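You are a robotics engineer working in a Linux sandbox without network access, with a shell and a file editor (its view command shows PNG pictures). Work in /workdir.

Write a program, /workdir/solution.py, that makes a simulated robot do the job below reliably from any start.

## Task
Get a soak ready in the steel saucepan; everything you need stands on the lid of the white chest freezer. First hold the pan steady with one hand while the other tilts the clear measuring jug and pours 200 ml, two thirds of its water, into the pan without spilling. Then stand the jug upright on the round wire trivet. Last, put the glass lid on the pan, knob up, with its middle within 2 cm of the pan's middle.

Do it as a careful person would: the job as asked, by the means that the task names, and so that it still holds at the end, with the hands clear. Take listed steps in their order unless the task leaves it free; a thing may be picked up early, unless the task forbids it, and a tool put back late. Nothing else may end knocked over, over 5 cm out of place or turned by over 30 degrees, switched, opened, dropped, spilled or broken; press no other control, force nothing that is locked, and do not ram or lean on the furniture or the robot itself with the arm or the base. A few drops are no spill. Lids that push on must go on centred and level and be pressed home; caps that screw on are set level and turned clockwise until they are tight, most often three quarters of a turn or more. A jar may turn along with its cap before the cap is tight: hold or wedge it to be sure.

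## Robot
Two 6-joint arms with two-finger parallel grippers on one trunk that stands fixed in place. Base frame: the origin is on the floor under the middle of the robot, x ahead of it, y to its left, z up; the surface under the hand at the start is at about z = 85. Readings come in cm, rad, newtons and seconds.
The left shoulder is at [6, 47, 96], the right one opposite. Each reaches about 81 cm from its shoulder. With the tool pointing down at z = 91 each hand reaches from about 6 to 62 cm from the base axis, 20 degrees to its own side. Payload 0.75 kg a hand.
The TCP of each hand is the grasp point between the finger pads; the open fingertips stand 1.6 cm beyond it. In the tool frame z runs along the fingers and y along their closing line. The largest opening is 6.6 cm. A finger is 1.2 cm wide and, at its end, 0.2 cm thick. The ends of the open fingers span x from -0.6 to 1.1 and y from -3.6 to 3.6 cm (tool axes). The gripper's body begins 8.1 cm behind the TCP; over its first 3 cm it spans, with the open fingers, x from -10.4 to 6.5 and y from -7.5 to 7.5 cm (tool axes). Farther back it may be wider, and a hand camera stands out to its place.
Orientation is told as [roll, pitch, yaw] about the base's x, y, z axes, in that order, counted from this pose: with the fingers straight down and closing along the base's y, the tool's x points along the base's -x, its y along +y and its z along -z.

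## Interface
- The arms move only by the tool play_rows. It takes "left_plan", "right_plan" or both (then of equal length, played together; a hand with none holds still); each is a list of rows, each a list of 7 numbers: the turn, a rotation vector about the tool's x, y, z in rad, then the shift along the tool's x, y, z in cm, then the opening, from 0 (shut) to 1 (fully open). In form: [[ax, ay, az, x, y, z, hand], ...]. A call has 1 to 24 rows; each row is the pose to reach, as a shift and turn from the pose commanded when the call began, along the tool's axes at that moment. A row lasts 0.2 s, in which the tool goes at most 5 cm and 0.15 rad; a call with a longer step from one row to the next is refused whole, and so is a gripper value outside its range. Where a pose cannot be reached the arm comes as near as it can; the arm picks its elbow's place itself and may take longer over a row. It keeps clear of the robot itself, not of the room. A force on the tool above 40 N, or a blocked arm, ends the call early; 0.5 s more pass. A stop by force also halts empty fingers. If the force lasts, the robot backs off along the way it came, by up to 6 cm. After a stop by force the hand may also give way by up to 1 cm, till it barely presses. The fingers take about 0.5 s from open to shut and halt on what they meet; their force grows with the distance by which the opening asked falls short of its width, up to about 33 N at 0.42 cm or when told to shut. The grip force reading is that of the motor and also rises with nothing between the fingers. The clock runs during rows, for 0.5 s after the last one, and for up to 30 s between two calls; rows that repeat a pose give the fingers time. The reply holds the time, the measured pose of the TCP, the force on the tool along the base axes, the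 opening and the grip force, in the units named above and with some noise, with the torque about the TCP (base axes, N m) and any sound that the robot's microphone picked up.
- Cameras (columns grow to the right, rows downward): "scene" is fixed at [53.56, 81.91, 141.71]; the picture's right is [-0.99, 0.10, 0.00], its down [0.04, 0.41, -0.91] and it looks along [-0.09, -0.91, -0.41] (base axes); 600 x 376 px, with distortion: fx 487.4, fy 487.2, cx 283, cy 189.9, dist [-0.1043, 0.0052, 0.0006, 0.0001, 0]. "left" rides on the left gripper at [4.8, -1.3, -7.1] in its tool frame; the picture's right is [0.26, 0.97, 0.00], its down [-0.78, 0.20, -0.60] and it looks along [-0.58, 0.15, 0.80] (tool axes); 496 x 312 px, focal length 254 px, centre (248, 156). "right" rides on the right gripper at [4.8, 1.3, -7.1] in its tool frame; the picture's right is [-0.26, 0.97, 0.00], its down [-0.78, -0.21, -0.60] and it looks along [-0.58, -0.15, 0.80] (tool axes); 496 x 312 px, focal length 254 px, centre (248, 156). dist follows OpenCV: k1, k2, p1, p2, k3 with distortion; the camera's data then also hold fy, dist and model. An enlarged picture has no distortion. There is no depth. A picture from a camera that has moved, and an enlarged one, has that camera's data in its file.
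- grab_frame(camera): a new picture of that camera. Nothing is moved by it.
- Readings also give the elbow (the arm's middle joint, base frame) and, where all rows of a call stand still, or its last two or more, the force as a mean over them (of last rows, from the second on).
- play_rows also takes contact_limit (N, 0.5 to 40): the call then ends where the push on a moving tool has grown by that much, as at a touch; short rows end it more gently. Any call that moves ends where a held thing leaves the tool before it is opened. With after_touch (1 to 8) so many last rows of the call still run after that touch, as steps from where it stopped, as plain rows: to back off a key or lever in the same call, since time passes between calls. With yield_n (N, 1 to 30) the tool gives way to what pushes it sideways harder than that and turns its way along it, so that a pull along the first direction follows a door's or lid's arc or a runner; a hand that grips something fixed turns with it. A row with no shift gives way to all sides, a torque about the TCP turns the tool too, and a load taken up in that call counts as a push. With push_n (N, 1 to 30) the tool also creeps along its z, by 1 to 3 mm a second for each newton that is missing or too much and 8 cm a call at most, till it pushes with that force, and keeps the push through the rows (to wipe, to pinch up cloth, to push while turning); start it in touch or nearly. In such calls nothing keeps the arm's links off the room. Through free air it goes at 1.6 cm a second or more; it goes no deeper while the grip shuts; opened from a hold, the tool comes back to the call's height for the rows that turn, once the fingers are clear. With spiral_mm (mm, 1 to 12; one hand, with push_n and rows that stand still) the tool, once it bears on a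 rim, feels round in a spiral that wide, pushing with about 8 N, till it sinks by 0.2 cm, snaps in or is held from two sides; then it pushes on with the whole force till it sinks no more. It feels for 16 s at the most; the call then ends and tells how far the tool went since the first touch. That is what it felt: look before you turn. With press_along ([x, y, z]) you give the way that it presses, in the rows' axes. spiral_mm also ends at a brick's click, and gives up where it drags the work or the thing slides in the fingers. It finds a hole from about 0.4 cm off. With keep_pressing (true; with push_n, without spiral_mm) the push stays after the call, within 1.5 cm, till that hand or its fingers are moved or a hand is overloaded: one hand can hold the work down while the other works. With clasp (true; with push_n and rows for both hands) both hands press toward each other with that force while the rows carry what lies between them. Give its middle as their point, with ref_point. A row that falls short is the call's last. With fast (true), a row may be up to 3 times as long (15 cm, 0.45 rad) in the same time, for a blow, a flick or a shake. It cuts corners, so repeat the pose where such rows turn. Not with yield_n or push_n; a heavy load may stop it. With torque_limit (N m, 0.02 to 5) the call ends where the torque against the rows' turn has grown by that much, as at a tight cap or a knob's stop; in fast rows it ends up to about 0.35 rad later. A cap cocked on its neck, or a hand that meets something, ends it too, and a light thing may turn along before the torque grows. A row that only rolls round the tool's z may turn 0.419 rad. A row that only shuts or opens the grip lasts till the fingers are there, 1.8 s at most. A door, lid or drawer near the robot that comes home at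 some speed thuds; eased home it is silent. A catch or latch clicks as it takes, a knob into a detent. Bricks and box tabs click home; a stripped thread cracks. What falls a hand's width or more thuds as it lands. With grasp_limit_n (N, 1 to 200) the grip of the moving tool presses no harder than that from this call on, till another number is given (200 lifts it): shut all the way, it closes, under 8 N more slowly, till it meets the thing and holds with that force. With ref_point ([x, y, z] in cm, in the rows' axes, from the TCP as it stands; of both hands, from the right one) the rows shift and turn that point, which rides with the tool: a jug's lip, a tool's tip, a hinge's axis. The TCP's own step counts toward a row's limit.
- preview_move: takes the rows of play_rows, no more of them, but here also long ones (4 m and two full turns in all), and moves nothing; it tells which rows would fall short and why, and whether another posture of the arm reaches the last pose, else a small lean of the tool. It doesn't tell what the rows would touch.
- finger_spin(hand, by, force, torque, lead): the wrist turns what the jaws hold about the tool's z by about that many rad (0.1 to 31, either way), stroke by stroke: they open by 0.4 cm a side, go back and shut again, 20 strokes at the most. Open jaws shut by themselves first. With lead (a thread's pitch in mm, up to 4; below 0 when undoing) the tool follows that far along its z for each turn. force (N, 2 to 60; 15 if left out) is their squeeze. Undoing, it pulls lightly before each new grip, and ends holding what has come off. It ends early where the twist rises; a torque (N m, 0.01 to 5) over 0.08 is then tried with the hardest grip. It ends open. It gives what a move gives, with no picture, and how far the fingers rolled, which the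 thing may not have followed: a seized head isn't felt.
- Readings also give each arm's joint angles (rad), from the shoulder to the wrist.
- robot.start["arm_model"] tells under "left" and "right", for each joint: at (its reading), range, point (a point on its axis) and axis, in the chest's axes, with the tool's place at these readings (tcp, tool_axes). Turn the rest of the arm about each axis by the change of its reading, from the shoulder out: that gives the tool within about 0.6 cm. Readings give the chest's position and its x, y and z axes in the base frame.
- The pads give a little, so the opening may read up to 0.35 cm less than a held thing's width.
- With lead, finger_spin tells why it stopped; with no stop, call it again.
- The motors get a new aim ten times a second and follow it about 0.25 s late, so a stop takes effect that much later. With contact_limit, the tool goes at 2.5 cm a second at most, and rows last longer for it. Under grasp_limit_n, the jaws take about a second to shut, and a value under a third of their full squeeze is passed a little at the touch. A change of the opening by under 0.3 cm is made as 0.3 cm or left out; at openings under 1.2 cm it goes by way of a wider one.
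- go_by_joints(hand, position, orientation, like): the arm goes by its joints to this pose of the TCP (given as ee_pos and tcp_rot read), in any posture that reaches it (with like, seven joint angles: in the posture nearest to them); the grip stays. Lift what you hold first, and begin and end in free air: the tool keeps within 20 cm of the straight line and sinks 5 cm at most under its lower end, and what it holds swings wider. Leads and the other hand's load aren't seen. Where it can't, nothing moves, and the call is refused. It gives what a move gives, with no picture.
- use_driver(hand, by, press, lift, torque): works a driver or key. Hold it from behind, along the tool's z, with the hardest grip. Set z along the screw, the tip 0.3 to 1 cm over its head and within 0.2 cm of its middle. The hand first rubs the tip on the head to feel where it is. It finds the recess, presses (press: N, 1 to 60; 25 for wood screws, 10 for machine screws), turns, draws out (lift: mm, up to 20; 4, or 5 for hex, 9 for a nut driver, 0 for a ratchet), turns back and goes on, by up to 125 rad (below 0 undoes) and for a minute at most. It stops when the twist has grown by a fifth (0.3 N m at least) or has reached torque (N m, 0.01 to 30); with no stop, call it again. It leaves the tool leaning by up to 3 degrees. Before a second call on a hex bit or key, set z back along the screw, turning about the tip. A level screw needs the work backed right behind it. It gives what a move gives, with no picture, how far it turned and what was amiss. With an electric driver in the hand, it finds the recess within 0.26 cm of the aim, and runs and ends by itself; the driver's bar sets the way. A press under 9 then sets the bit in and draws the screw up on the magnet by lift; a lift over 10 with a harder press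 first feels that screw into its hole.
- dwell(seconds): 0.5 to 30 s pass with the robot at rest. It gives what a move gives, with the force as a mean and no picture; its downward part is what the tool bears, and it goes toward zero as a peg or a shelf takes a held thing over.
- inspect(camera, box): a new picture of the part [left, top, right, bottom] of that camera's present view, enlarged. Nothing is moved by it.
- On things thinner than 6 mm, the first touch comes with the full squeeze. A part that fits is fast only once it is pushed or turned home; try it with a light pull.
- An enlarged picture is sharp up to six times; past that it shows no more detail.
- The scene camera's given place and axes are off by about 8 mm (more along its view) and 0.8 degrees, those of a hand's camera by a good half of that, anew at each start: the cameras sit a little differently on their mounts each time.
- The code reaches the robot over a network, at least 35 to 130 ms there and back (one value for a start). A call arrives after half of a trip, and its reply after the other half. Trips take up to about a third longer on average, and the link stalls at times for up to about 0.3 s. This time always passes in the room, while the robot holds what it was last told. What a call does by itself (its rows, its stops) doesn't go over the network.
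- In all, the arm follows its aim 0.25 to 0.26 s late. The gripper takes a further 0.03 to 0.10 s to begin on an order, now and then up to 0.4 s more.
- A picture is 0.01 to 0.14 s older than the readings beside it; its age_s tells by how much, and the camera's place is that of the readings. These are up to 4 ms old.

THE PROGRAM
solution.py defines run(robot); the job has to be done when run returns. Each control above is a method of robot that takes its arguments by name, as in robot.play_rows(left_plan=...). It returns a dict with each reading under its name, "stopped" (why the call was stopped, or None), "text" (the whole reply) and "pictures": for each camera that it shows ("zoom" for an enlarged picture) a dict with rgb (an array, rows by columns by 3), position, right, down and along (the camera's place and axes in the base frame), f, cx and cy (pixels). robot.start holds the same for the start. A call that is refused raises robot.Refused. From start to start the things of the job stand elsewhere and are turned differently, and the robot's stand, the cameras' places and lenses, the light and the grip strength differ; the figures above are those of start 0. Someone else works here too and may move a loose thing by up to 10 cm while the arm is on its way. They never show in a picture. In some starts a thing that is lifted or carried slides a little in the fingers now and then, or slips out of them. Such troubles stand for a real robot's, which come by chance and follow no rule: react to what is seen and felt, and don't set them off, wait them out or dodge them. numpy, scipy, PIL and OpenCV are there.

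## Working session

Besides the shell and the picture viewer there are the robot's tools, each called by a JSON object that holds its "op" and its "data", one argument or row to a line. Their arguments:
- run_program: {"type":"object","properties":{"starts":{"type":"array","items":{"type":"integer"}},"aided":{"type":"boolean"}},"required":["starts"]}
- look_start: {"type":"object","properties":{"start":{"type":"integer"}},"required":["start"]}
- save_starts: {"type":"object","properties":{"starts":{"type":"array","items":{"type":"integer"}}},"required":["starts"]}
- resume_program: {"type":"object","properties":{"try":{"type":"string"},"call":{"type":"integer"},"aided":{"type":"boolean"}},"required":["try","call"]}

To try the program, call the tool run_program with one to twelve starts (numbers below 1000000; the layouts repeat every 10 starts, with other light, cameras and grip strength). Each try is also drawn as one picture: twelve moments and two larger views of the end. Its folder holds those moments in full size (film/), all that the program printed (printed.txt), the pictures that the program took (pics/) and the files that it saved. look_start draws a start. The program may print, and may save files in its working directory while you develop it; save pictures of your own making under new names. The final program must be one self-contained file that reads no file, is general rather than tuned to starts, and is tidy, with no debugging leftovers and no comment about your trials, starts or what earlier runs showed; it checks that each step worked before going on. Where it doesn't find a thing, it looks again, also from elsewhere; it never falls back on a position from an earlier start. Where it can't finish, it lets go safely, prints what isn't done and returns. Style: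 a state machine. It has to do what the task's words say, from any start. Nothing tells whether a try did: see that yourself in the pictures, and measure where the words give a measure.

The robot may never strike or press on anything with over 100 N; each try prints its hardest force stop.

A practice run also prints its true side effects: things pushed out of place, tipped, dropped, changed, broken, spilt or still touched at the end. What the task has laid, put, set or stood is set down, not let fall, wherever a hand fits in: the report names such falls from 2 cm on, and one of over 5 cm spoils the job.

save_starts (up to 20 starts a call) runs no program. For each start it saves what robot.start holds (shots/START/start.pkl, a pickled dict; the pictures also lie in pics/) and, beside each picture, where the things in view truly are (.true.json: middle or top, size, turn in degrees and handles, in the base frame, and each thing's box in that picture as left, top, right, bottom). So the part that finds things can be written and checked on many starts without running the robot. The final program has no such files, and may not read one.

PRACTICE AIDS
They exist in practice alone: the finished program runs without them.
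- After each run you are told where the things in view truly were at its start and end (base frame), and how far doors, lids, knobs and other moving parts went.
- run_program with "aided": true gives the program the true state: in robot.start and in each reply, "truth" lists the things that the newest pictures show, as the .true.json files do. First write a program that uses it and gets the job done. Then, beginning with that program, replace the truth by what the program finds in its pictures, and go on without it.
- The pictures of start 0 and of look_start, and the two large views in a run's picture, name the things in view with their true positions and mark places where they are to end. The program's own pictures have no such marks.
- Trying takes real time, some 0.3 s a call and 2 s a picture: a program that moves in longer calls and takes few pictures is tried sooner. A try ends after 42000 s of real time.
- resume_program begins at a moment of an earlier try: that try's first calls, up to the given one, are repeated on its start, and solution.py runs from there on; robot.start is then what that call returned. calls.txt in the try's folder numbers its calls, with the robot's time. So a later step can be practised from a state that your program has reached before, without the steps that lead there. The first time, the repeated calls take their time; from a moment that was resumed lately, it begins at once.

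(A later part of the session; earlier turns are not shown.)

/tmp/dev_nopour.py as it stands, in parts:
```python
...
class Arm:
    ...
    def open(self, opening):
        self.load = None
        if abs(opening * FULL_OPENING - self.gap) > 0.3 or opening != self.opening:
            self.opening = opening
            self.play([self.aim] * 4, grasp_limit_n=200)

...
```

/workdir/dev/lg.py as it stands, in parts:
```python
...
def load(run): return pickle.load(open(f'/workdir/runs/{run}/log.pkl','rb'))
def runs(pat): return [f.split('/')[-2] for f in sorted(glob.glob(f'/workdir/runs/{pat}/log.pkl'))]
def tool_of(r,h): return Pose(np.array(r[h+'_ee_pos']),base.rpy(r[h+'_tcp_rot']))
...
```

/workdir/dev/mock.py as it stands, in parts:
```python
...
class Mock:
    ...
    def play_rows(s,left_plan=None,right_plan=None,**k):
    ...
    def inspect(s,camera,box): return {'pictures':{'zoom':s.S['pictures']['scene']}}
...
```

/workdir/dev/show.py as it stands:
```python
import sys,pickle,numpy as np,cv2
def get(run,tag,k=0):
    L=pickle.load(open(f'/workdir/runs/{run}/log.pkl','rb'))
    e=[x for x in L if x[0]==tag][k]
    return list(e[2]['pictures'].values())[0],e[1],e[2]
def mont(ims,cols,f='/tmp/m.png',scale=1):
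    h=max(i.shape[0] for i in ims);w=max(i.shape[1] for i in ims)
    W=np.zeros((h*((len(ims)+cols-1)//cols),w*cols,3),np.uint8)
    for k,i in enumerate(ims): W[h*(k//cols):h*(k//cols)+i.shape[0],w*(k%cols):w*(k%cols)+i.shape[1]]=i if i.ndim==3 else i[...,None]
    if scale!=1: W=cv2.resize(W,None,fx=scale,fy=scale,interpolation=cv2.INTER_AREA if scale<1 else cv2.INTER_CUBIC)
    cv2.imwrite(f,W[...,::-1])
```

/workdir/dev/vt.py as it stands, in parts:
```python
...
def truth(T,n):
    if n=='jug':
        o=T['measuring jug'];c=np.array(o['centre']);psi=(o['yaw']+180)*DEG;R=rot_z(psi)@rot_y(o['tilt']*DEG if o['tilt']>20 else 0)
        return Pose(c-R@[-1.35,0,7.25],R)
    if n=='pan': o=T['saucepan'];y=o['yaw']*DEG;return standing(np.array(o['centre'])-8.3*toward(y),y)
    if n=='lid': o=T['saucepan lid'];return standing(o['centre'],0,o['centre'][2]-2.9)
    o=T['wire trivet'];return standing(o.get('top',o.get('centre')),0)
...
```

```bash
cd /workdir && python3 - <<'E'
import sys;sys.path.insert(0,'/workdir/dev')
from lg import *
for run in runs('008*'):
    print(run);last=None
    for e in load(run):
        if e['kind']!='call' or e['state']!='PLACE_LID' or 'left_plan' not in e['kw']: continue
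        r=e['reply'];t=tool_of(r,'left');o=[o for o in r.get('truth',[]) if o['name']=='saucepan lid'];p=e['truth']['saucepan']
        if not o: continue
        o=o[0];pc=truth(e['truth'],'pan').p
        print('  ',e['n'],len(e['kw']['left_plan']),t.p,'gap',r['left_finger_gap'],'gf',r['left_finger_force'],'F',np.array(r['left_ft_force']),'off',np.array(o['centre'])-pc-[0,0,11.5],'in',t.R.T@(np.array(o['centre'])-t.p),'tilt',o['tilt'])
E
```

```text
008_start100
   130 12 [66.41 21.35 99.2 ] gap 3.78 gf 32.6 F [  0.4  -0.1 -11.9] off [19.1   8.64  1.  ] in [ 1.17 -0.42  1.25] tilt 1
   131 4 [ 66.38  21.46 103.34] gap 3.78 gf 32.6 F [  1.1  -1.9 -10.7] off [19.2   8.64  5.1 ] in [ 1.15 -0.46  1.32] tilt 2
   132 11 [ 46.54  12.97 104.38] gap 3.78 gf 32.3 F [ 15.9 -10.6   1.3] off [-0.6   0.04  6.2 ] in [ 0.89 -0.39  1.49] tilt 3
   133 2 [ 46.07  13.28 102.81] gap 3.78 gf 32.3 F [13.5 -7.1  0.1] off [-1.    0.44  4.6 ] in [ 0.9  -0.32  1.5 ] tilt 2
   135 1 [ 45.44  11.88 103.63] gap 3.78 gf 32.4 F [-13.7  10.7  -8.6] off [-1.7  -0.96  5.4 ] in [ 0.95 -0.37  1.49] tilt 3
   136 1 [ 45.83  11.45 102.84] gap 3.78 gf 31.9 F [-14.4   8.   -8.3] off [-1.3  -1.46  4.6 ] in [ 0.89 -0.4   1.55] tilt 2
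   138 2 [ 46.04  11.42 101.84] gap 3.78 gf 32.5 F [ 1.1 -0.9  3.9] off [-1.1  -1.46  3.6 ] in [ 0.91 -0.4   1.52] tilt 2
   139 2 [ 46.08  11.43 101.29] gap 3.78 gf 32.1 F [ 1.8 -1.5  4.6] off [-1.   -1.46  3.1 ] in [ 0.85 -0.36  1.51] tilt 2
   140 2 [ 46.05  11.45 100.77] gap 3.78 gf 32.6 F [ 1.7 -0.7  4.1] off [-1.1  -1.46  2.5 ] in [ 0.92 -0.43  1.56] tilt 2
   141 2 [ 46.    11.52 100.13] gap 3.78 gf 32.6 F [ 2.3 -1.5  3.7] off [-1.1  -1.36  1.9 ] in [ 0.89 -0.37  1.53] tilt 2
   142 2 [45.95 11.54 99.45] gap 3.78 gf 32.8 F [ 2.9 -1.3  4.7] off [-1.2  -1.36  1.2 ] in [ 0.91 -0.42  1.54] tilt 2
   143 2 [46.09 11.41 99.2 ] gap 3.78 gf 32.8 F [ 3.7 -1.4  5.9] off [-1.   -1.46  1.  ] in [ 0.88 -0.36  1.5 ] tilt 2
   144 2 [46.14 11.39 98.99] gap 3.78 gf 32.7 F [ 3.  -0.7  8.7] off [-1.   -1.46  0.8 ] in [ 0.93 -0.38  1.45] tilt 0
   145 1 [46.13 11.39 98.95] gap 3.78 gf 31.9 F [-4.1  4.5 -0.5] off [-1.1  -1.46  0.7 ] in [ 1.01 -0.44  1.46] tilt 0
   146 4 [46.13 11.41 98.94] gap 6.59 gf 0.1 F [ 0.2  0.  -1.2] off [-0.8  -1.06  0.4 ] in [1.29 0.03 1.58] tilt 8
   147 6 [ 43.43  14.77 102.91] gap 6.59 gf 0.1 F [12.7 -9.5  0.3] off [-0.8  -1.06  0.4 ] in [0.66 0.35 7.43] tilt 8
   148 2 [ 43.56  14.85 107.66] gap 6.59 gf 0.1 F [ 0.2 -0.6 -8.2] off [-0.8  -1.06  0.4 ] in [ 3.66  0.32 11.04] tilt 8
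008_start101
   107 13 [67.3  19.85 98.9 ] gap 0.0 gf 21.2 F [ 8.2 -3.   2.9] off [22.1  6.6 -8.6] in [5.98 0.2  9.4 ] tilt 0
   111 4 [67.24 19.86 98.87] gap 6.55 gf 0.1 F [ 7.4 -4.1  3.1] off [22.1  6.6 -8.6] in [5.87 0.22 9.44] tilt 0
   112 6 [ 63.34  21.6  102.98] gap 6.55 gf 0.0 F [ 21.5 -10.1   2.3] off [22.1  6.6 -8.6] in [ 5.24  0.32 15.4 ] tilt 0
   113 2 [ 62.65  21.92 108.36] gap 6.55 gf 0.0 F [-2.2  0.4 -8.9] off [22.1  6.6 -8.6] in [ 7.9   0.48 20.08] tilt 0
   130 12 [66.6  20.57 99.65] gap 3.74 gf 26.6 F [ -1.6   0.  -13. ] off [19.6  7.9  1.2] in [ 1.34 -0.2   1.43] tilt 1
   131 4 [ 66.55  20.68 103.26] gap 3.74 gf 27.2 F [  0.9   0.2 -12.1] off [19.6  8.   4.8] in [ 1.39 -0.19  1.39] tilt 2
   132 11 [ 47.14  12.27 104.69] gap 3.74 gf 26.9 F [ 17.2 -10.9  -1.1] off [ 0.3 -0.5  6.3] in [ 1.2  -0.13  1.48] tilt 4
   133 2 [ 46.44  12.3  103.13] gap 3.74 gf 27.3 F [11.2 -7.1  0.8] off [-0.4 -0.5  4.7] in [ 1.19 -0.17  1.54] tilt 3
   135 1 [ 45.35  11.41 102.56] gap 3.74 gf 26.9 F [ 15.3 -10.8  -0.7] off [-1.5 -1.4  4.2] in [ 1.1  -0.19  1.52] tilt 2
   136 1 [ 45.2   11.43 102.68] gap 3.74 gf 27.1 F [ 7.5 -5.3 -7.1] off [-1.7 -1.3  4.3] in [ 1.18 -0.19  1.47] tilt 2
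   138 1 [ 45.5   11.58 102.91] gap 3.74 gf 26.4 F [ 2.6 -1.3 -6.2] off [-1.4 -1.2  4.5] in [ 1.19 -0.2   1.51] tilt 2
   139 1 [ 45.86  11.74 103.16] gap 3.74 gf 26.8 F [-6.4  4.2 -8.7] off [-1.  -1.   4.8] in [ 1.17 -0.16  1.46] tilt 3
   141 1 [ 45.69  11.61 103.14] gap 3.74 gf 26.6 F [ -5.1   4.1 -10.3] off [-1.2 -1.2  4.7] in [ 1.19 -0.23  1.55] tilt 3
   143 3 [ 45.82  11.49 102.79] gap 3.74 gf 26.9 F [ 5.2 -1.9  3.6] off [-1.  -1.3  4.4] in [ 1.17 -0.17  1.5 ] tilt 4
   144 2 [ 45.7   11.55 102.31] gap 3.74 gf 26.9 F [ 3.8 -3.3  3.9] off [-1.1 -1.2  3.9] in [ 1.2  -0.13  1.5 ] tilt 4
   145 2 [ 45.64  11.58 101.94] gap 3.74 gf 27.5 F [ 3.1 -1.5  4.6] off [-1.2 -1.2  3.5] in [ 1.23 -0.18  1.52] tilt 4
   146 2 [ 45.63  11.6  101.36] gap 3.74 gf 27.0 F [ 2.6 -0.1  4.8] off [-1.2 -1.2  3. ] in [ 1.16 -0.19  1.47] tilt 4
   147 2 [ 45.68  11.55 100.82] gap 3.74 gf 26.9 F [ 3.  -1.5  4.7] off [-1.1 -1.3  2.4] in [ 1.15 -0.18  1.56] tilt 4
   148 2 [ 45.57  11.52 100.22] gap 3.74 gf 26.3 F [ 2.1 -1.8  4.7] off [-1.2 -1.3  1.8] in [ 1.16 -0.15  1.55] tilt 4
   149 2 [45.62 11.51 99.69] gap 3.74 gf 27.6 F [ 3.1 -1.3  6.1] off [-1.2 -1.3  1.3] in [ 1.17 -0.18  1.5 ] tilt 4
   150 2 [45.64 11.48 99.31] gap 3.74 gf 26.5 F [ 3.2 -1.4  7. ] off [-1.2 -1.2  0.9] in [ 1.28 -0.12  1.42] tilt 1
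   151 1 [45.58 11.56 99.2 ] gap 3.74 gf 26.7 F [-5.9  3.9 -2.9] off [-1.3 -1.1  0.8] in [ 1.29 -0.13  1.4 ] tilt 1
   152 4 [45.56 11.59 99.15] gap 6.59 gf 0.1 F [-3.6  2.2 -1.4] off [-1.  -0.9  0.4] in [1.49 0.24 1.68] tilt 7
   153 6 [ 42.94  15.3  103.35] gap 6.59 gf 0.1 F [12.8 -9.1 -0.3] off [-1.  -0.9  0.4] in [1.2  0.21 7.87] tilt 7
   154 2 [ 42.99  15.34 107.55] gap 6.59 gf 0.0 F [-0.5 -0.7 -9. ] off [-1.  -0.9  0.4] in [ 3.99  0.24 10.92] tilt 7
008_start102
   109 12 [ 68.41  21.03 100.56] gap 3.84 gf 33.0 F [ -0.9   0.9 -12.8] off [21.5 14.4  1.2] in [2.15 0.52 1.93] tilt 1
   110 4 [ 67.98  21.09 104.5 ] gap 3.84 gf 32.8 F [ -1.1   0.5 -12.1] off [21.3 14.4  5.1] in [2.13 0.54 2.02] tilt 2
   111 13 [ 46.81   7.91 105.32] gap 3.69 gf 28.7 F [ 15.7 -13.   -2.4] off [0.1 1.1 6.4] in [2.04 0.41 1.36] tilt 7
   112 1 [ 46.2    8.07 104.09] gap 3.69 gf 28.6 F [12.3 -8.1  0.6] off [-0.5  1.3  5.1] in [2.09 0.4  1.43] tilt 5
   114 2 [ 44.89   6.29 104.41] gap 3.69 gf 28.5 F [-8.7  9.4 -7. ] off [-1.8 -0.3  5.4] in [2.2  0.48 1.36] tilt 5
   115 1 [ 45.17   5.91 104.51] gap 3.69 gf 28.6 F [-13.   11.9  -6.9] off [-1.5 -0.8  5.5] in [2.13 0.43 1.43] tilt 5
   117 1 [ 45.45   5.93 104.62] gap 3.69 gf 28.8 F [-14.5  10.9  -7.9] off [-1.2 -0.8  5.6] in [2.12 0.46 1.44] tilt 5
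   119 1 [ 45.66   6.41 104.43] gap 3.69 gf 29.0 F [-12.7   8.2  -8. ] off [-1.1 -0.3  5.4] in [2.15 0.38 1.43] tilt 4
   121 4 [ 45.79   6.24 102.65] gap 3.69 gf 28.7 F [ 2.  -2.1  5.4] off [-0.9 -0.4  3.7] in [2.13 0.46 1.33] tilt 5
   122 2 [ 45.74   6.3  101.92] gap 3.69 gf 29.3 F [ 2.5 -1.8  4.5] off [-0.9 -0.4  2.9] in [2.14 0.48 1.43] tilt 5
   123 2 [ 45.69   6.35 101.3 ] gap 3.69 gf 28.7 F [ 2.8 -2.2  4.7] off [-1.  -0.3  2.3] in [2.17 0.46 1.37] tilt 5
   124 2 [ 45.77   6.3  100.55] gap 3.69 gf 28.5 F [ 2.6 -0.6  5.1] off [-0.9 -0.4  1.6] in [2.09 0.45 1.38] tilt 5
   125 2 [ 45.75   6.28 100.23] gap 3.69 gf 28.8 F [ 2.8 -2.4  5.7] off [-0.9 -0.4  1.3] in [2.09 0.48 1.35] tilt 4
   126 2 [45.77  6.25 99.96] gap 3.69 gf 29.2 F [ 3.  -2.5  6.3] off [-0.9 -0.3  1. ] in [2.2  0.54 1.27] tilt 2
   127 2 [45.84  6.24 99.68] gap 3.69 gf 28.8 F [ 4.2 -2.8 10.3] off [-0.9 -0.3  0.7] in [2.25 0.5  1.22] tilt 0
   128 2 [45.91  6.24 99.59] gap 3.69 gf 28.8 F [ 5.1 -2.3 11.4] off [-0.9 -0.3  0.6] in [2.28 0.45 1.18] tilt 1
   129 1 [45.94  6.32 99.52] gap 3.69 gf 28.6 F [-2.9  1.8  0.7] off [-0.9 -0.2  0.6] in [2.24 0.45 1.13] tilt 2
   130 4 [45.72  6.56 99.04] gap 6.61 gf 0.0 F [-4.4  5.1  1.6] off [-0.7 -0.2  0.4] in [1.75 0.66 1.31] tilt 5
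   131 6 [ 43.34  10.52 102.71] gap 6.61 gf 0.1 F [ 12.3 -10.8   0.1] off [-0.7 -0.2  0.4] in [1.31 0.7  7.21] tilt 5
   132 2 [ 43.35  10.62 107.61] gap 6.61 gf 0.1 F [-1.1  0.8 -9.5] off [-0.7 -0.2  0.4] in [ 4.7   0.5  10.65] tilt 5
008_start103
   133 12 [64.67 15.72 99.95] gap 3.67 gf 33.1 F [  0.    0.1 -12.8] off [17.4   9.04  1.1 ] in [1.89 0.39 1.44] tilt 2
   134 4 [ 64.66  15.81 103.8 ] gap 3.67 gf 33.2 F [ -1.7   1.  -12.4] off [17.6   9.04  4.9 ] in [1.84 0.4  1.53] tilt 1
   135 11 [ 46.33   7.24 104.86] gap 3.67 gf 33.2 F [ 18.4 -14.9   1.2] off [-0.6   0.54  6.  ] in [1.93 0.42 1.37] tilt 3
   136 2 [ 46.09   7.35 103.79] gap 3.67 gf 32.9 F [13.5 -9.6  1.2] off [-0.9   0.64  4.9 ] in [1.96 0.33 1.4 ] tilt 2
   138 1 [ 45.25   6.01 104.67] gap 3.67 gf 33.0 F [-15.7  13.6  -9. ] off [-1.7  -0.66  5.8 ] in [1.95 0.36 1.38] tilt 2
   139 1 [ 45.57   5.59 103.79] gap 3.67 gf 33.1 F [-15.3  14.9  -9.3] off [-1.4  -1.06  4.9 ] in [1.97 0.37 1.4 ] tilt 1
   141 3 [ 45.67   5.35 102.53] gap 3.67 gf 33.3 F [ 2.7 -2.9  4.5] off [-1.3  -1.26  3.6 ] in [2.03 0.39 1.39] tilt 2
   142 2 [ 45.61   5.32 101.86] gap 3.67 gf 32.9 F [ 3.4 -2.6  5.8] off [-1.3  -1.26  3.  ] in [1.98 0.46 1.34] tilt 2
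   143 2 [ 45.64   5.32 101.35] gap 3.67 gf 32.7 F [ 2.8 -2.5  6.1] off [-1.3  -1.26  2.4 ] in [2.05 0.43 1.39] tilt 2
   144 2 [ 45.58   5.4  100.7 ] gap 3.67 gf 32.8 F [ 3.1 -2.   5. ] off [-1.3  -1.16  1.8 ] in [2.   0.49 1.37] tilt 2
   145 2 [ 45.56   5.38 100.05] gap 3.67 gf 33.7 F [ 3.  -2.   5.1] off [-1.4  -1.26  1.2 ] in [1.95 0.38 1.35] tilt 2
   146 2 [45.62  5.28 99.75] gap 3.67 gf 32.5 F [ 3.2 -3.2  6.5] off [-1.3  -1.26  0.9 ] in [2.   0.47 1.3 ] tilt 1
   147 2 [45.66  5.21 99.61] gap 3.67 gf 32.7 F [ 2.2 -2.4  9. ] off [-1.3  -1.36  0.7 ] in [2.05 0.44 1.32] tilt 0
   148 2 [45.79  5.09 99.62] gap 3.67 gf 33.3 F [ 6.5 -5.2 14.6] off [-1.2  -1.36  0.7 ] in [2.16 0.48 1.21] tilt 0
   149 1 [45.77  5.18 99.62] gap 3.67 gf 33.0 F [-3.4  2.7  1. ] off [-1.2  -1.36  0.7 ] in [2.09 0.46 1.29] tilt 0
   150 4 [45.73  5.13 99.64] gap 6.58 gf 0.0 F [ 3.6 -3.2  2.2] off [-0.9  -1.06  0.4 ] in [2.39 0.94 1.41] tilt 7
   151 6 [ 43.25   9.38 102.76] gap 6.58 gf 0.0 F [ 14.2 -12.   -0.4] off [-0.8  -0.96  0.4 ] in [1.02 1.05 7.14] tilt 7
   152 2 [ 43.37   9.38 107.22] gap 6.58 gf 0.0 F [-1.1  0.6 -9.3] off [-0.8  -0.96  0.4 ] in [ 4.03  1.15 10.35] tilt 7
008_start104
   103 12 [65.31 16.19 99.9 ] gap 3.8 gf 29.1 F [  2.   -0.3 -12. ] off [18.4  4.2  0.8] in [1.71 0.46 1.94] tilt 1
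   104 4 [ 65.09  16.32 104.15] gap 3.8 gf 29.0 F [  3.5  -1.9 -12. ] off [18.3  4.2  5. ] in [1.74 0.4  1.99] tilt 2
   105 9 [ 48.31  11.86 105.26] gap 3.8 gf 28.9 F [ 18.4 -12.4  -1. ] off [ 1.5 -0.4  6.2] in [1.76 0.38 1.84] tilt 4
   106 2 [ 47.77  11.69 104.08] gap 3.8 gf 28.1 F [12.  -6.6  1. ] off [ 1.  -0.5  5. ] in [1.78 0.43 1.85] tilt 3
   108 1 [ 46.74  12.02 103.12] gap 3.8 gf 29.4 F [ 17.8 -11.   -0.7] off [-0.1 -0.1  4. ] in [1.83 0.4  1.86] tilt 2
   109 1 [ 46.52  12.08 103.56] gap 3.8 gf 29.1 F [  3.   -3.4 -11.4] off [-0.3 -0.1  4.5] in [1.75 0.38 1.86] tilt 2
   111 1 [ 46.28  12.04 104.04] gap 3.8 gf 29.3 F [ 18.4 -11.5   0. ] off [-0.5 -0.2  4.9] in [1.78 0.4  1.93] tilt 3
   112 1 [ 45.98  12.   103.76] gap 3.8 gf 28.8 F [ 16.  -10.8  -0.6] off [-0.8 -0.2  4.7] in [1.74 0.41 1.86] tilt 3
   114 3 [ 45.82  12.06 102.52] gap 3.8 gf 29.3 F [ 9.3 -6.2  2.1] off [-1.  -0.2  3.4] in [1.8  0.33 1.89] tilt 4
   115 2 [ 45.72  12.09 102.12] gap 3.8 gf 29.4 F [ 7.1 -4.2  2.2] off [-1.  -0.1  3.1] in [1.74 0.45 1.81] tilt 4
   116 2 [ 45.68  12.12 101.77] gap 3.77 gf 28.9 F [ 7.  -2.9  2.6] off [-1.1 -0.1  2.7] in [1.79 0.38 1.83] tilt 4
   117 2 [ 45.6   12.13 101.46] gap 3.77 gf 29.1 F [ 4.8 -2.5  3.9] off [-1.1 -0.1  2.4] in [1.75 0.44 1.86] tilt 4
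   118 2 [ 45.58  12.16 101.15] gap 3.77 gf 28.8 F [ 2.6 -1.   4.5] off [-1.2 -0.1  2.1] in [1.78 0.35 1.82] tilt 5
   119 2 [ 45.59  12.13 100.63] gap 3.77 gf 29.0 F [ 1.8 -1.4  4.1] off [-1.2 -0.1  1.6] in [1.79 0.36 1.79] tilt 5
   120 2 [ 45.55  12.12 100.19] gap 3.8 gf 29.3 F [ 1.8 -1.4  6.4] off [-1.2 -0.1  1.2] in [1.75 0.4  1.76] tilt 3
   121 1 [45.44 12.3  99.95] gap 3.77 gf 29.1 F [-10.2   6.8  -6.3] off [-1.4  0.1  0.9] in [1.81 0.35 1.78] tilt 1
   122 4 [ 45.49  12.26 100.15] gap 6.58 gf 0.1 F [-7.9  5.1 -4.6] off [-1.1  0.1  0.4] in [2.25 0.59 2.33] tilt 7
   123 6 [ 42.77  15.99 104.56] gap 6.58 gf 0.0 F [ 12.6 -10.5  -0.2] off [-1.1  0.1  0.4] in [2.33 0.71 8.72] tilt 7
   124 2 [ 42.68  16.11 107.62] gap 6.58 gf 0.0 F [ 0.8 -1.8 -8.9] off [-1.1  0.1  0.4] in [ 4.31  0.87 10.97] tilt 7
008_start105
   133 12 [ 68.31  23.43 100.31] gap 3.73 gf 33.2 F [  0.8  -0.9 -10.7] off [21.3 11.8  1.7] in [1.6  0.57 1.43] tilt 2
   134 3 [ 68.08  23.42 103.88] gap 3.73 gf 33.2 F [10.4 -5.2 -5.4] off [21.2 11.7  5.3] in [1.54 0.54 1.42] tilt 2
   135 12 [ 48.2   11.69 104.56] gap 3.67 gf 31.1 F [ 17.7 -11.8   0.6] off [1.4 0.4 5.9] in [2.07 0.72 0.97] tilt 6
   136 1 [ 47.95  11.7  103.86] gap 3.67 gf 31.2 F [ 9.3 -6.6  2.3] off [1.2 0.5 5.2] in [2.11 0.75 0.95] tilt 6
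   138 1 [ 48.16  12.78 102.8 ] gap 3.67 gf 30.5 F [ 16.1 -11.7  -2.3] off [1.3 1.6 4.2] in [2.1  0.69 0.89] tilt 6
   139 1 [ 47.88  13.41 103.28] gap 3.67 gf 30.6 F [  3.1  -3.3 -10.8] off [1.  2.2 4.7] in [2.06 0.68 0.91] tilt 5
   141 1 [ 47.3   12.2  103.83] gap 3.67 gf 31.4 F [ 18.  -10.4   0. ] off [0.5 1.  5.2] in [2.1  0.72 0.93] tilt 6
   142 1 [ 46.95  12.16 103.24] gap 3.67 gf 31.3 F [ 17.2 -10.8  -0.8] off [0.1 1.  4.6] in [2.14 0.7  0.91] tilt 6
   144 1 [ 47.56  13.01 103.36] gap 3.67 gf 31.6 F [ -7.4   2.8 -10. ] off [0.7 1.8 4.7] in [2.13 0.67 0.94] tilt 6
   145 1 [ 47.89  13.17 103.89] gap 3.67 gf 31.0 F [-11.8   5.9  -9.8] off [1.  1.9 5.3] in [2.06 0.62 0.9 ] tilt 6
   147 5 [ 47.97  13.16 102.  ] gap 3.67 gf 30.7 F [ 3.2 -1.8  4.6] off [1.3 2.  3.4] in [2.07 0.85 0.91] tilt 7
   148 2 [ 47.97  13.17 101.38] gap 3.67 gf 31.3 F [ 3.4 -1.2  4.6] off [1.3 2.  2.7] in [2.12 0.84 0.97] tilt 7
   149 2 [ 47.88  13.21 100.75] gap 3.67 gf 31.2 F [ 3.3 -1.2  4.7] off [1.2 2.1 2.1] in [2.14 0.87 0.91] tilt 7
   150 2 [ 47.9   13.18 100.18] gap 3.67 gf 30.8 F [ 1.6 -2.1  5. ] off [1.3 2.1 1.5] in [2.15 0.95 0.94] tilt 7
   151 2 [47.97 13.16 99.86] gap 3.67 gf 31.0 F [ 3.6 -2.3  5.1] off [1.3 2.1 1.2] in [2.18 0.9  0.87] tilt 6
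   152 2 [48.02 13.13 99.4 ] gap 3.67 gf 30.4 F [ 4.3 -2.3  5.6] off [1.2 2.3 0.7] in [2.39 0.92 0.69] tilt 6
   153 2 [48.05 13.02 99.33] gap 3.67 gf 31.5 F [ 6.6 -3.1 12. ] off [1.1 2.2 0.7] in [2.37 0.88 0.6 ] tilt 7
   154 1 [48.03 13.04 99.33] gap 3.67 gf 31.2 F [-1.3 -0.6  1.7] off [1.1 2.2 0.7] in [2.35 0.89 0.63] tilt 7
   155 4 [48.   13.09 99.26] gap 6.56 gf 0.0 F [-4.3  2.2 -1.9] off [0.6 1.1 0.4] in [ 2.02 -0.16  1.28] tilt 7
   156 6 [ 45.22  17.06 102.72] gap 6.56 gf 0.1 F [13.7 -9.  -0.5] off [0.6 1.1 0.4] in [ 1.14 -0.12  7.22] tilt 7
   157 2 [ 44.96  17.24 107.61] gap 6.56 gf 0.0 F [-1.5  0.4 -9.1] off [0.6 1.1 0.4] in [ 4.31 -0.04 10.88] tilt 7
008_start106
   108 12 [67.59 13.05 99.26] gap 3.67 gf 32.8 F [  7.7  -4.1 -10.4] off [20.2 11.1  1.1] in [1.62 0.15 0.61] tilt 2
   109 4 [ 67.47  13.2  103.04] gap 3.67 gf 33.0 F [  1.    0.8 -11.5] off [20.1 11.3  4.9] in [1.64 0.21 0.5 ] tilt 1
   110 12 [ 47.75   1.56 104.03] gap 3.67 gf 32.9 F [ 17.9 -12.9  -4.1] off [ 1.  -0.4  5.9] in [1.51 0.4  0.64] tilt 3
   111 1 [ 47.33   1.54 103.06] gap 3.67 gf 33.1 F [ 17.2 -10.   -0.8] off [ 0.6 -0.4  4.9] in [1.53 0.39 0.67] tilt 2
   113 1 [ 45.53   1.27 102.47] gap 3.67 gf 33.0 F [ 19.2 -14.5  -3.6] off [-1.2 -0.6  4.3] in [1.57 0.39 0.66] tilt 1
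   114 1 [ 45.38   1.41 103.01] gap 3.67 gf 33.3 F [ 19.4 -14.9  -0.8] off [-1.4 -0.5  4.9] in [1.51 0.33 0.64] tilt 1
   116 1 [ 45.48   1.43 103.21] gap 3.67 gf 32.9 F [ -6.7   3.3 -11.2] off [-1.3 -0.4  5.1] in [1.55 0.35 0.58] tilt 1
   117 1 [ 45.8    1.37 104.16] gap 3.67 gf 32.8 F [-13.    9.2  -8.3] off [-0.9 -0.5  6. ] in [1.57 0.41 0.63] tilt 2
   119 1 [ 45.83   1.42 104.1 ] gap 3.67 gf 32.4 F [-6.5  5.7 -6.3] off [-0.9 -0.5  5.9] in [1.57 0.39 0.7 ] tilt 2
   120 1 [ 45.53   1.36 104.03] gap 3.67 gf 32.6 F [-7.6  6.2 -7.9] off [-1.3 -0.5  5.8] in [1.64 0.31 0.66] tilt 1
   122 5 [ 45.41   1.38 102.31] gap 3.67 gf 32.7 F [ 3.9 -1.2  4.4] off [-1.3 -0.5  4.1] in [1.61 0.4  0.66] tilt 2
   123 2 [ 45.38   1.36 101.67] gap 3.67 gf 32.8 F [ 2.9 -1.7  3.4] off [-1.3 -0.5  3.5] in [1.58 0.43 0.62] tilt 2
   124 2 [ 45.37   1.32 101.01] gap 3.67 gf 33.3 F [ 3.4 -1.4  3.7] off [-1.3 -0.5  2.8] in [1.64 0.45 0.62] tilt 2
   125 2 [ 45.35   1.36 100.46] gap 3.67 gf 32.6 F [ 4.7 -0.6  4.4] off [-1.3 -0.5  2.2] in [1.66 0.46 0.68] tilt 2
   126 2 [45.31  1.37 99.92] gap 3.67 gf 32.7 F [ 3.6 -1.2  4.3] off [-1.4 -0.5  1.7] in [1.62 0.4  0.65] tilt 2
   127 2 [45.3   1.33 99.26] gap 3.67 gf 32.8 F [ 3.2 -1.5  3.8] off [-1.4 -0.5  1. ] in [1.68 0.42 0.65] tilt 2
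   128 2 [45.26  1.27 99.15] gap 3.67 gf 33.3 F [ 3.1 -1.7  6.1] off [-1.4 -0.5  0.9] in [1.7  0.48 0.59] tilt 1
   129 2 [45.33  1.26 99.01] gap 3.67 gf 32.7 F [ 6.1 -1.9  8.3] off [-1.4 -0.5  0.7] in [1.76 0.44 0.58] tilt 0
   130 1 [45.34  1.27 98.99] gap 3.67 gf 32.9 F [-2.4  1.6  1.9] off [-1.4 -0.5  0.7] in [1.74 0.44 0.58] tilt 0
   131 4 [45.3   1.42 98.75] gap 6.58 gf 0.1 F [-4.   3.8  1.1] off [-1.1 -0.4  0.4] in [1.72 0.72 0.74] tilt 6
   132 6 [ 44.18   6.64 101.18] gap 6.58 gf 0.1 F [ 14.9 -11.5  -1.4] off [-1.  -0.3  0.4] in [0.72 0.88 6.47] tilt 6
   133 2 [ 44.12   6.78 107.23] gap 6.58 gf 0.1 F [-1.5 -0.3 -8.4] off [-1.  -0.3  0.4] in [ 5.51  1.19 10.07] tilt 6
008_start107
   133 12 [68.83 25.71 99.5 ] gap 3.78 gf 26.2 F [  0.9   0.1 -12.6] off [22.1 13.9  0.7] in [1.45 0.4  1.83] tilt 1
   134 4 [ 68.84  25.71 103.82] gap 3.78 gf 26.3 F [  0.8  -1.  -12.2] off [22.3 13.8  5.1] in [1.34 0.39 1.83] tilt 3
   135 13 [ 47.57  12.19 105.04] gap 3.78 gf 25.7 F [ 17.7 -11.5  -0.7] off [ 1.1 -0.1  6.7] in [1.15 0.38 1.48] tilt 6
   136 2 [ 46.86  12.02 103.59] gap 3.78 gf 25.7 F [10.3 -5.6  1.7] off [ 0.3 -0.2  5.2] in [1.23 0.3  1.47] tilt 5
   138 1 [ 46.11  11.55 102.88] gap 3.78 gf 25.6 F [14.7 -8.9 -0.9] off [-0.4 -0.6  4.5] in [1.23 0.4  1.46] tilt 4
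   139 1 [ 45.93  11.7  103.09] gap 3.78 gf 26.3 F [ 8.  -5.2 -8.6] off [-0.6 -0.5  4.7] in [1.2  0.35 1.5 ] tilt 3
   141 3 [ 45.95  11.67 102.46] gap 3.78 gf 26.4 F [ 8.4 -5.2  1.1] off [-0.6 -0.5  4. ] in [1.3  0.33 1.5 ] tilt 4
   142 2 [ 45.81  11.73 101.96] gap 3.78 gf 25.5 F [ 7.7 -6.2  1.7] off [-0.7 -0.5  3.5] in [1.26 0.33 1.55] tilt 4
   143 2 [ 45.8   11.77 101.59] gap 3.78 gf 26.2 F [ 6.2 -4.4  2.1] off [-0.7 -0.4  3.2] in [1.25 0.37 1.47] tilt 5
   144 2 [ 45.81  11.74 101.48] gap 3.78 gf 26.0 F [ 4.2 -1.6  3.3] off [-0.6 -0.5  3.1] in [1.18 0.4  1.53] tilt 5
   145 2 [ 45.74  11.74 101.13] gap 3.78 gf 26.2 F [ 0.8 -1.2  4.5] off [-0.7 -0.5  2.7] in [1.24 0.37 1.54] tilt 6
   146 1 [ 45.63  11.83 100.96] gap 3.78 gf 26.0 F [-7.8  6.  -5.7] off [-0.8 -0.3  2.5] in [1.3  0.44 1.52] tilt 5
   147 4 [ 45.64  11.8  101.01] gap 6.58 gf 0.0 F [-0.3  0.2 -1.2] off [-0.5 -0.2  0.3] in [2.79 0.64 3.24] tilt 3
   148 6 [ 43.07  15.39 105.67] gap 6.58 gf 0.0 F [11.8 -9.7  1.3] off [-0.5 -0.2  0.3] in [3.01 0.66 9.65] tilt 3
   149 1 [ 42.85  15.54 107.78] gap 6.58 gf 0.1 F [ 0.2 -1.8 -8.9] off [-0.5 -0.2  0.3] in [ 4.22  0.7  11.35] tilt 3
008_start108
   160 12 [69.3  26.19 99.77] gap 3.67 gf 32.9 F [  3.4  -1.  -11.8] off [22.   14.16  1.  ] in [1.76 0.46 1.47] tilt 3
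   161 4 [ 69.16  26.07 103.82] gap 3.67 gf 32.5 F [ 8.5 -2.7 -9. ] off [21.8  13.96  5.  ] in [1.9  0.39 1.37] tilt 2
   162 13 [ 48.35  11.17 104.97] gap 3.67 gf 33.1 F [ 18.1 -11.1  -1. ] off [ 1.2  -0.84  6.3 ] in [1.88 0.35 1.16] tilt 4
   163 2 [ 47.79  11.27 103.47] gap 3.67 gf 32.6 F [13.4 -7.3  0.5] off [ 0.7  -0.74  4.8 ] in [1.84 0.37 1.21] tilt 3
   165 1 [ 46.19  11.73 103.13] gap 3.67 gf 32.6 F [ 17.1 -10.6  -2.6] off [-0.9  -0.24  4.4 ] in [1.88 0.4  1.27] tilt 2
   166 1 [ 45.91  11.77 103.33] gap 3.67 gf 32.5 F [ 13.8 -11.4  -3.6] off [-1.2  -0.24  4.6 ] in [1.87 0.37 1.27] tilt 2
   168 1 [ 46.12  11.78 103.43] gap 3.67 gf 32.3 F [ 3.9 -1.9 -6. ] off [-1.   -0.24  4.8 ] in [1.81 0.34 1.19] tilt 2
   169 1 [ 46.22  11.73 103.7 ] gap 3.67 gf 32.1 F [-4.7  4.3 -7.7] off [-0.9  -0.24  5.  ] in [1.89 0.37 1.2 ] tilt 3
   171 3 [ 46.31  11.62 103.04] gap 3.67 gf 32.2 F [ 0.3 -0.9  4. ] off [-0.7  -0.44  4.3 ] in [1.86 0.39 1.28] tilt 4
   172 2 [ 46.28  11.69 102.48] gap 3.67 gf 32.4 F [ 1.4 -1.2  4.7] off [-0.7  -0.34  3.8 ] in [1.82 0.43 1.23] tilt 4
   173 2 [ 46.3   11.64 101.9 ] gap 3.67 gf 32.3 F [ 1.4 -1.1  3.2] off [-0.7  -0.34  3.2 ] in [1.88 0.45 1.2 ] tilt 4
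   174 2 [ 46.24  11.73 101.35] gap 3.67 gf 32.5 F [ 1.2 -0.7  4.5] off [-0.7  -0.34  2.6 ] in [1.84 0.44 1.32] tilt 4
   175 2 [ 46.32  11.64 100.71] gap 3.67 gf 32.8 F [0.9 0.5 4.2] off [-0.7  -0.34  2.  ] in [1.89 0.43 1.2 ] tilt 4
   176 2 [ 46.27  11.69 100.08] gap 3.67 gf 32.7 F [1.  0.4 5. ] off [-0.7  -0.34  1.4 ] in [1.82 0.44 1.23] tilt 4
   177 2 [46.25 11.68 99.75] gap 3.67 gf 32.7 F [ 2.6 -0.3  5.5] off [-0.7  -0.24  1.  ] in [1.93 0.52 1.21] tilt 4
   178 2 [46.33 11.62 99.42] gap 3.67 gf 32.9 F [ 2.3 -1.   7. ] off [-0.7  -0.24  0.7 ] in [1.98 0.51 1.11] tilt 2
   182 4 [ 46.36  11.69 100.59] gap 3.67 gf 32.4 F [  2.2  -0.9 -12.1] off [-0.7  -0.24  1.9 ] in [1.96 0.44 1.12] tilt 4
   183 3 [ 46.52  11.41 103.8 ] gap 3.67 gf 32.6 F [  1.9  -1.3 -13.3] off [-0.5  -0.64  5.1 ] in [1.95 0.38 1.12] tilt 2
   184 3 [ 47.73  11.38 105.18] gap 3.67 gf 32.5 F [-15.3   7.3  -6.7] off [ 0.9  -0.74  6.7 ] in [1.79 0.36 0.94] tilt 3
   185 2 [ 48.12  11.38 102.97] gap 3.67 gf 31.8 F [-14.9   9.1  -5.7] off [ 1.2  -0.64  4.5 ] in [1.82 0.34 0.91] tilt 2
   187 2 [ 46.4   10.01 101.34] gap 3.67 gf 31.9 F [16.6 -9.  -2. ] off [-0.5  -1.94  2.8 ] in [1.89 0.42 0.96] tilt 3
   188 1 [ 46.23  10.24 102.73] gap 3.64 gf 31.9 F [ 17.8 -11.3  -2.3] off [-0.8  -1.74  4.2 ] in [1.92 0.25 0.91] tilt 3
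   190 1 [ 46.12  10.83 102.84] gap 3.64 gf 32.4 F [ 14.9 -11.6  -3.8] off [-1.   -1.04  4.3 ] in [2.02 0.19 0.81] tilt 5
   192 1 [ 46.6   10.89 103.97] gap 3.64 gf 32.1 F [-12.3   4.9  -6.8] off [-0.5  -1.04  5.4 ] in [2.01 0.17 0.84] tilt 5
   193 1 [ 47.04  10.68 103.28] gap 3.64 gf 32.1 F [-14.6   8.1  -5.2] off [-0.1  -1.24  4.7 ] in [2.03 0.16 0.84] tilt 5
   195 2 [ 47.17  10.61 102.65] gap 3.64 gf 31.7 F [ 0.5 -0.3  4.2] off [ 0.1  -1.34  4.1 ] in [1.98 0.2  0.84] tilt 5
   196 2 [ 47.19  10.57 102.14] gap 3.64 gf 31.5 F [ 0.6 -0.9  4.4] off [ 0.1  -1.34  3.6 ] in [2.  0.2 0.8] tilt 5
   197 2 [ 47.19  10.59 101.51] gap 3.64 gf 32.1 F [ 2.2 -0.2  4.1] off [ 0.1  -1.34  2.9 ] in [2.05 0.19 0.86] tilt 5
   198 2 [ 47.25  10.58 100.96] gap 3.64 gf 31.9 F [ 1.7 -0.7  5.2] off [ 0.2  -1.34  2.4 ] in [2.   0.23 0.83] tilt 5
   199 2 [ 47.31  10.49 100.29] gap 3.64 gf 32.4 F [ 0.2 -0.6  4.7] off [ 0.3  -1.44  1.7 ] in [2.01 0.27 0.87] tilt 5
   200 2 [47.26 10.53 99.76] gap 3.64 gf 32.3 F [ 2.5 -0.6  4.8] off [ 0.3  -1.34  1.2 ] in [2.02 0.33 0.82] tilt 5
   201 2 [47.34 10.51 99.67] gap 3.64 gf 32.1 F [ 3.6 -1.8  8.4] off [ 0.4  -1.44  1.1 ] in [1.98 0.29 0.86] tilt 4
   202 2 [47.39 10.48 99.62] gap 3.64 gf 32.0 F [ 1.  -0.1  8.6] off [ 0.4  -1.44  1.  ] in [2.06 0.24 0.85] tilt 4
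   203 1 [47.36 10.54 99.53] gap 3.64 gf 31.7 F [-7.8  3.7  0.3] off [ 0.4  -1.44  1.  ] in [1.94 0.25 0.85] tilt 4
   204 4 [47.34 10.49 99.58] gap 6.55 gf 0.0 F [-0.6 -0.4 -0.1] off [ 0.3  -1.24  0.4 ] in [2.61 0.25 1.07] tilt 7
   205 6 [ 45.8   15.21 102.56] gap 6.55 gf 0.0 F [14.1 -8.7 -1.3] off [ 0.3  -1.24  0.4 ] in [1.49 0.19 6.82] tilt 7
   206 2 [ 45.73  15.39 107.38] gap 6.55 gf 0.0 F [ 1.7 -1.5 -8.5] off [ 0.3  -1.24  0.4 ] in [ 4.85  0.44 10.22] tilt 7
   230 5 [ 47.28  11.08 101.2 ] gap 3.67 gf 32.6 F [  1.9  -1.6 -12.8] off [ 0.2  -1.14  2.4 ] in [1.82 0.55 1.36] tilt 5
   231 3 [ 47.4   11.01 104.12] gap 3.67 gf 33.4 F [  2.8  -1.2 -12.6] off [ 0.4  -1.34  5.3 ] in [1.8 0.5 1.4] tilt 6
   232 4 [ 47.7   11.9  105.58] gap 3.67 gf 32.8 F [-15.9   6.6  -7.2] off [ 0.8  -0.64  7.1 ] in [1.54 0.42 1.19] tilt 10
   233 2 [ 48.12  11.93 103.23] gap 3.67 gf 33.2 F [-12.8   7.3  -5.4] off [ 1.2  -0.54  4.8 ] in [1.49 0.43 1.17] tilt 8
   235 1 [ 47.11  12.25 101.47] gap 3.67 gf 32.2 F [18.5 -8.8 -4.3] off [-0.1  -0.04  2.9 ] in [1.77 0.27 1.11] tilt 10
   236 1 [ 46.62  12.38 103.45] gap 3.67 gf 32.4 F [14.9 -6.9 -4.8] off [-0.5   0.06  4.9 ] in [1.74 0.29 1.09] tilt 11
   238 5 [ 46.25  12.51 101.8 ] gap 3.67 gf 32.5 F [ 6.9 -2.5  1.9] off [-0.8   0.16  3.2 ] in [1.77 0.31 1.13] tilt 11
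   239 2 [ 46.23  12.5  101.58] gap 3.67 gf 32.6 F [ 3.6 -0.1  2.8] off [-0.8   0.16  3.  ] in [1.76 0.33 1.1 ] tilt 11
   240 2 [ 46.19  12.5  101.24] gap 3.67 gf 32.3 F [ 1.6 -0.5  3.5] off [-0.8   0.16  2.6 ] in [1.8  0.36 1.15] tilt 11
   241 2 [ 46.18  12.51 100.67] gap 3.67 gf 32.7 F [ 1.8 -0.2  3.3] off [-0.8   0.16  2.1 ] in [1.74 0.36 1.11] tilt 11
   242 2 [ 46.17  12.49 100.25] gap 3.67 gf 32.4 F [ 2.  -0.1  4.8] off [-0.8   0.16  1.6 ] in [1.81 0.37 1.14] tilt 11
   243 1 [ 46.11  12.53 100.13] gap 3.67 gf 32.6 F [-6.4  2.5 -3.4] off [-0.9   0.26  1.5 ] in [1.83 0.36 1.09] tilt 10
   244 4 [ 46.05  12.43 100.16] gap 6.59 gf 0.0 F [-0.7 -1.3  0.2] off [-0.8  -0.14  0.4 ] in [2.51 0.44 2.05] tilt 6
   245 6 [ 44.46  17.38 103.77] gap 6.59 gf 0.1 F [13.8 -8.9 -1. ] off [-0.8  -0.14  0.4 ] in [2.05 0.2  8.37] tilt 6
   246 2 [ 44.49  17.47 107.67] gap 6.59 gf 0.0 F [ 0.7 -2.5 -7.8] off [-0.8  -0.14  0.4 ] in [ 4.93  0.53 10.93] tilt 6
008_start109
   137 12 [66.28 19.45 99.89] gap 3.76 gf 29.1 F [  1.3   0.  -11.3] off [19.3  12.04  1.2 ] in [ 1.34 -0.11  1.75] tilt 1
   138 4 [ 65.96  19.57 103.95] gap 3.76 gf 29.0 F [15.9 -6.4 -2.9] off [19.1  12.04  5.3 ] in [ 1.3  -0.18  1.75] tilt 2
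   139 12 [ 47.32   7.83 104.13] gap 3.76 gf 29.2 F [ 17.9 -13.7   0.2] off [0.3  0.34 5.3 ] in [ 1.46 -0.04  1.84] tilt 3
   140 1 [ 47.01   7.82 103.22] gap 3.76 gf 29.1 F [ 13.4 -10.5  -0.1] off [0.   0.34 4.4 ] in [ 1.45 -0.07  1.84] tilt 3
   142 1 [ 46.42   7.43 102.94] gap 3.76 gf 29.2 F [ 13.9 -10.5  -2. ] off [-0.6  -0.06  4.1 ] in [ 1.43 -0.1   1.88] tilt 2
   144 1 [ 46.21   7.12 103.2 ] gap 3.76 gf 29.0 F [ -5.    4.9 -10. ] off [-0.8  -0.36  4.3 ] in [ 1.48 -0.08  1.91] tilt 2
   145 1 [ 46.32   6.92 103.67] gap 3.76 gf 28.7 F [-7.6  6.3 -8.3] off [-0.7  -0.56  4.8 ] in [ 1.48 -0.08  1.87] tilt 3
   147 1 [ 46.23   7.12 103.52] gap 3.76 gf 29.2 F [-0.5 -0.2 -6.4] off [-0.8  -0.36  4.7 ] in [ 1.43 -0.09  1.85] tilt 2
   148 1 [ 46.39   7.38 103.49] gap 3.76 gf 28.7 F [ 3.6 -3.7 -3.7] off [-0.6  -0.06  4.6 ] in [ 1.47 -0.03  1.9 ] tilt 2
   150 4 [ 46.26   7.58 101.93] gap 3.76 gf 29.2 F [ 5.  -4.9  2.7] off [-0.7   0.14  3.1 ] in [ 1.44 -0.01  1.85] tilt 2
   151 2 [ 46.26   7.61 101.54] gap 3.76 gf 28.8 F [ 3.3 -3.8  2.5] off [-0.7   0.14  2.7 ] in [ 1.44 -0.03  1.87] tilt 3
   152 2 [ 46.27   7.63 101.28] gap 3.76 gf 28.8 F [ 2.  -1.1  4. ] off [-0.7   0.14  2.4 ] in [ 1.47 -0.05  1.9 ] tilt 3
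   153 2 [ 46.3    7.56 100.72] gap 3.76 gf 28.6 F [ 1.8 -1.   3.8] off [-0.7   0.14  1.9 ] in [ 1.49 -0.04  1.8 ] tilt 3
   154 2 [ 46.27   7.6  100.08] gap 3.76 gf 28.6 F [ 1.6 -0.7  4.6] off [-0.7   0.14  1.2 ] in [ 1.49 -0.04  1.88] tilt 3
   155 2 [46.33  7.6  99.86] gap 3.76 gf 28.7 F [ 2.  -2.5  5.5] off [-0.7   0.14  1.  ] in [ 1.52 -0.09  1.83] tilt 3
   156 1 [46.32  7.66 99.79] gap 3.76 gf 29.1 F [-7.1  5.  -3.3] off [-0.7  0.   0.9] in [ 1.55 -0.05  1.84] tilt 2
   157 4 [46.31  7.74 99.77] gap 6.56 gf 0.1 F [-5.9  4.7 -2.7] off [-0.5  0.   0.4] in [1.74 0.09 2.31] tilt 3
   158 6 [ 43.94  11.5  103.88] gap 6.56 gf 0.1 F [ 11.7 -10.7   0.2] off [-0.5  0.   0.4] in [1.39 0.15 8.37] tilt 3
   159 2 [ 43.93  11.58 107.36] gap 6.56 gf 0.1 F [ 0.3 -0.8 -8.7] off [-0.5  0.   0.4] in [ 3.62  0.33 10.97] tilt 3
```

```bash
cd /workdir && cat > dev/slack.py <<'E'
import sys;sys.path.insert(0,'/workdir/dev')
from lg import *
run,grip,deeper,limit=sys.argv[1],int(sys.argv[2]),float(sys.argv[3]),float(sys.argv[4]);upto=int(sys.argv[5]);tail=sys.argv[6] if len(sys.argv)>6 else ''
L=load(run)
kw={e['n']:e['kw'] for e in L if e['kind']=='call'}
later=[kw[n] for n in range(grip+1,upto+1)]
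open('/workdir/solution.py','w').write(f'''
import numpy as np
from scipy.spatial.transform import Rotation
np.set_printoptions(precision=2,suppress=True)
def run(robot):
    def show(tag,r):
        o=next((o for o in r.get('truth',[]) if 'jug' in o['name']),None)
        R=Rotation.from_euler('xyz',r['right_tcp_rot']).as_matrix()@np.diag([-1,1,-1.]);p=np.array(r['right_ee_pos'])
        print(tag,r['clock'],p,'gap',r['right_finger_gap'],'gf',r['right_finger_force'],*(['h',R.T@(o['handles'][0]-p),'c',R.T@(o['centre']-p),'tilt',o['tilt'],o['foot_top_z'][0]] if o else []),r['stopped'] or '')
    def go(tag,rows,**k): show(tag,robot.play_rows(right_plan=rows,**k))
    still=[[0,0,0,0,0,0,0]]
    go('narrow',[r[:6]+[0.25] for r in {kw[grip]['right_plan']!r}][:4])
    go('deeper',[[0,0,0,0,0,{deeper}*t/3,0.25] for t in (1,2,3)])
    go('shut',still*7,grasp_limit_n={limit})
    for k in {later!r}:
        if 'right_plan' in k: go('move%d'%len(k['right_plan']),k['right_plan'])
        elif 'box' in k: robot.inspect(**k);box=k
    {tail}
''')
E
python3 dev/slack.py 008_start102 44 2.0 20 52
```

```text
(no output)
```

{"op": "resume_program", "data": {
  "try": "008_start102",
  "call": 43,
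  "aided": true
}}

```text
start 102: the program ran to its end; ended at 53 s after 11 calls; force stops 0; side effects: measuring cup tipped; saucepan is still touched; measuring cup is still touched; something was spilt; picture: runs/011_start102/film.png
truly, at the start (base frame, cm): saucepan middle [38.7, 7.3, 89.9], turned -180.0 degrees; measuring jug middle [36.9, -12.5, 92.2], turned -99.0 degrees; wire trivet top [63.0, -15.0, 86.5], turned 145.0 degrees; saucepan lid middle [71.9, 20.4, 87.9], turned -110.0 degrees; chest freezer lid middle [53.8, 5.0, 82.2], turned to -0.0 degrees (shut 0.0, open 80.0)
truly, at the end (base frame, cm): saucepan middle [38.7, 7.3, 89.9], turned 180.0 degrees; measuring jug middle [50.7, -11.2, 101.4], turned -82.0 degrees; wire trivet top [63.0, -15.0, 86.5], turned 145.0 degrees; saucepan lid middle [71.9, 20.4, 87.9], turned -110.0 degrees; wire trivet middle [63.0, -15.0, 85.7], turned 180.0 degrees; chest freezer lid middle [53.8, 5.0, 82.2], turned to -0.0 degrees (shut 0.0, open 80.0)
truly, parts that move: chest freezer lid turns from 0 (shut) to 80 (open) degrees: -0 at the start, -0 to -0 on the way, -0 at the end
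narrow 39.1 [ 35.68 -19.56  94.79] gap 1.71 gf 0.1 h [ 1.78 -0.94  0.28] c [2.45 7.19 0.57] tilt 0 85.0 
deeper 40.2 [ 37.35 -19.66  94.65] gap 1.71 gf 0.0 h [ 1.72 -0.92 -0.22] c [ 2.47  7.17 -0.1 ] tilt 0 85.0 
shut 42.8 [ 37.46 -19.59  94.56] gap 0.53 gf 20.0 h [ 1.63 -0.81 -0.27] c [ 2.34  7.18 -0.15] tilt 0 85.0 
move6 44.6 [ 37.37 -19.77  96.95] gap 0.49 gf 19.2 h [ 1.7  -0.82 -0.32] c [2.76 7.12 0.2 ] tilt 7 85.4 
move3 45.8 [ 37.53 -19.71  98.47] gap 0.49 gf 19.1 h [ 1.76 -0.87 -0.29] c [2.78 7.19 0.21] tilt 3 87.9 
move9 48.8 [ 54.3  -23.91 101.12] gap 0.95 gf 13.1 h [ 1.86 -1.27 -0.51] c [ 4.04  6.55 -0.04] tilt 10 88.7 
move9 51.2 [ 52.83 -16.38 108.32] gap 0.49 gf 19.1 h [ 2.88 -0.63 -0.42] c [ 3.77  7.38 -0.13] tilt 36 89.8 
move3 52.4 [ 52.01 -14.14 109.2 ] gap 0.49 gf 18.8 h [ 3.01 -0.59 -0.4 ] c [ 3.92  7.47 -0.14] tilt 43 89.9
```

```bash
cd /workdir; ls runs/011*/pics
```

```text
057_zoom.json
057_zoom.png
060_zoom.json
060_zoom.png
063_zoom.json
063_zoom.png
```

```bash
cd /workdir && python3 - <<'E'
import sys;sys.path.insert(0,'/workdir/dev')
from vt import *
mont([cv2.imread(f)[...,::-1].copy() for f in sorted(glob.glob('runs/011*/pics/*.png'))]+[cv2.resize(cv2.imread(sorted(glob.glob('runs/011*/film/*'))[-1]),(600,376))[...,::-1].copy()],2,scale=1.1)
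E
cat runs/011*/calls.txt | tail -14
```

```text
41 36.1 s play_rows
42 36.9 s play_rows
43 37.6 s play_rows
44 39.1 s play_rows
45 40.2 s play_rows
46 42.8 s play_rows
47 44.6 s play_rows
48 45.8 s play_rows
49 45.9 s inspect
50 48.8 s play_rows
51 48.9 s inspect
52 51.2 s play_rows
53 52.4 s play_rows
54 52.5 s inspect
```

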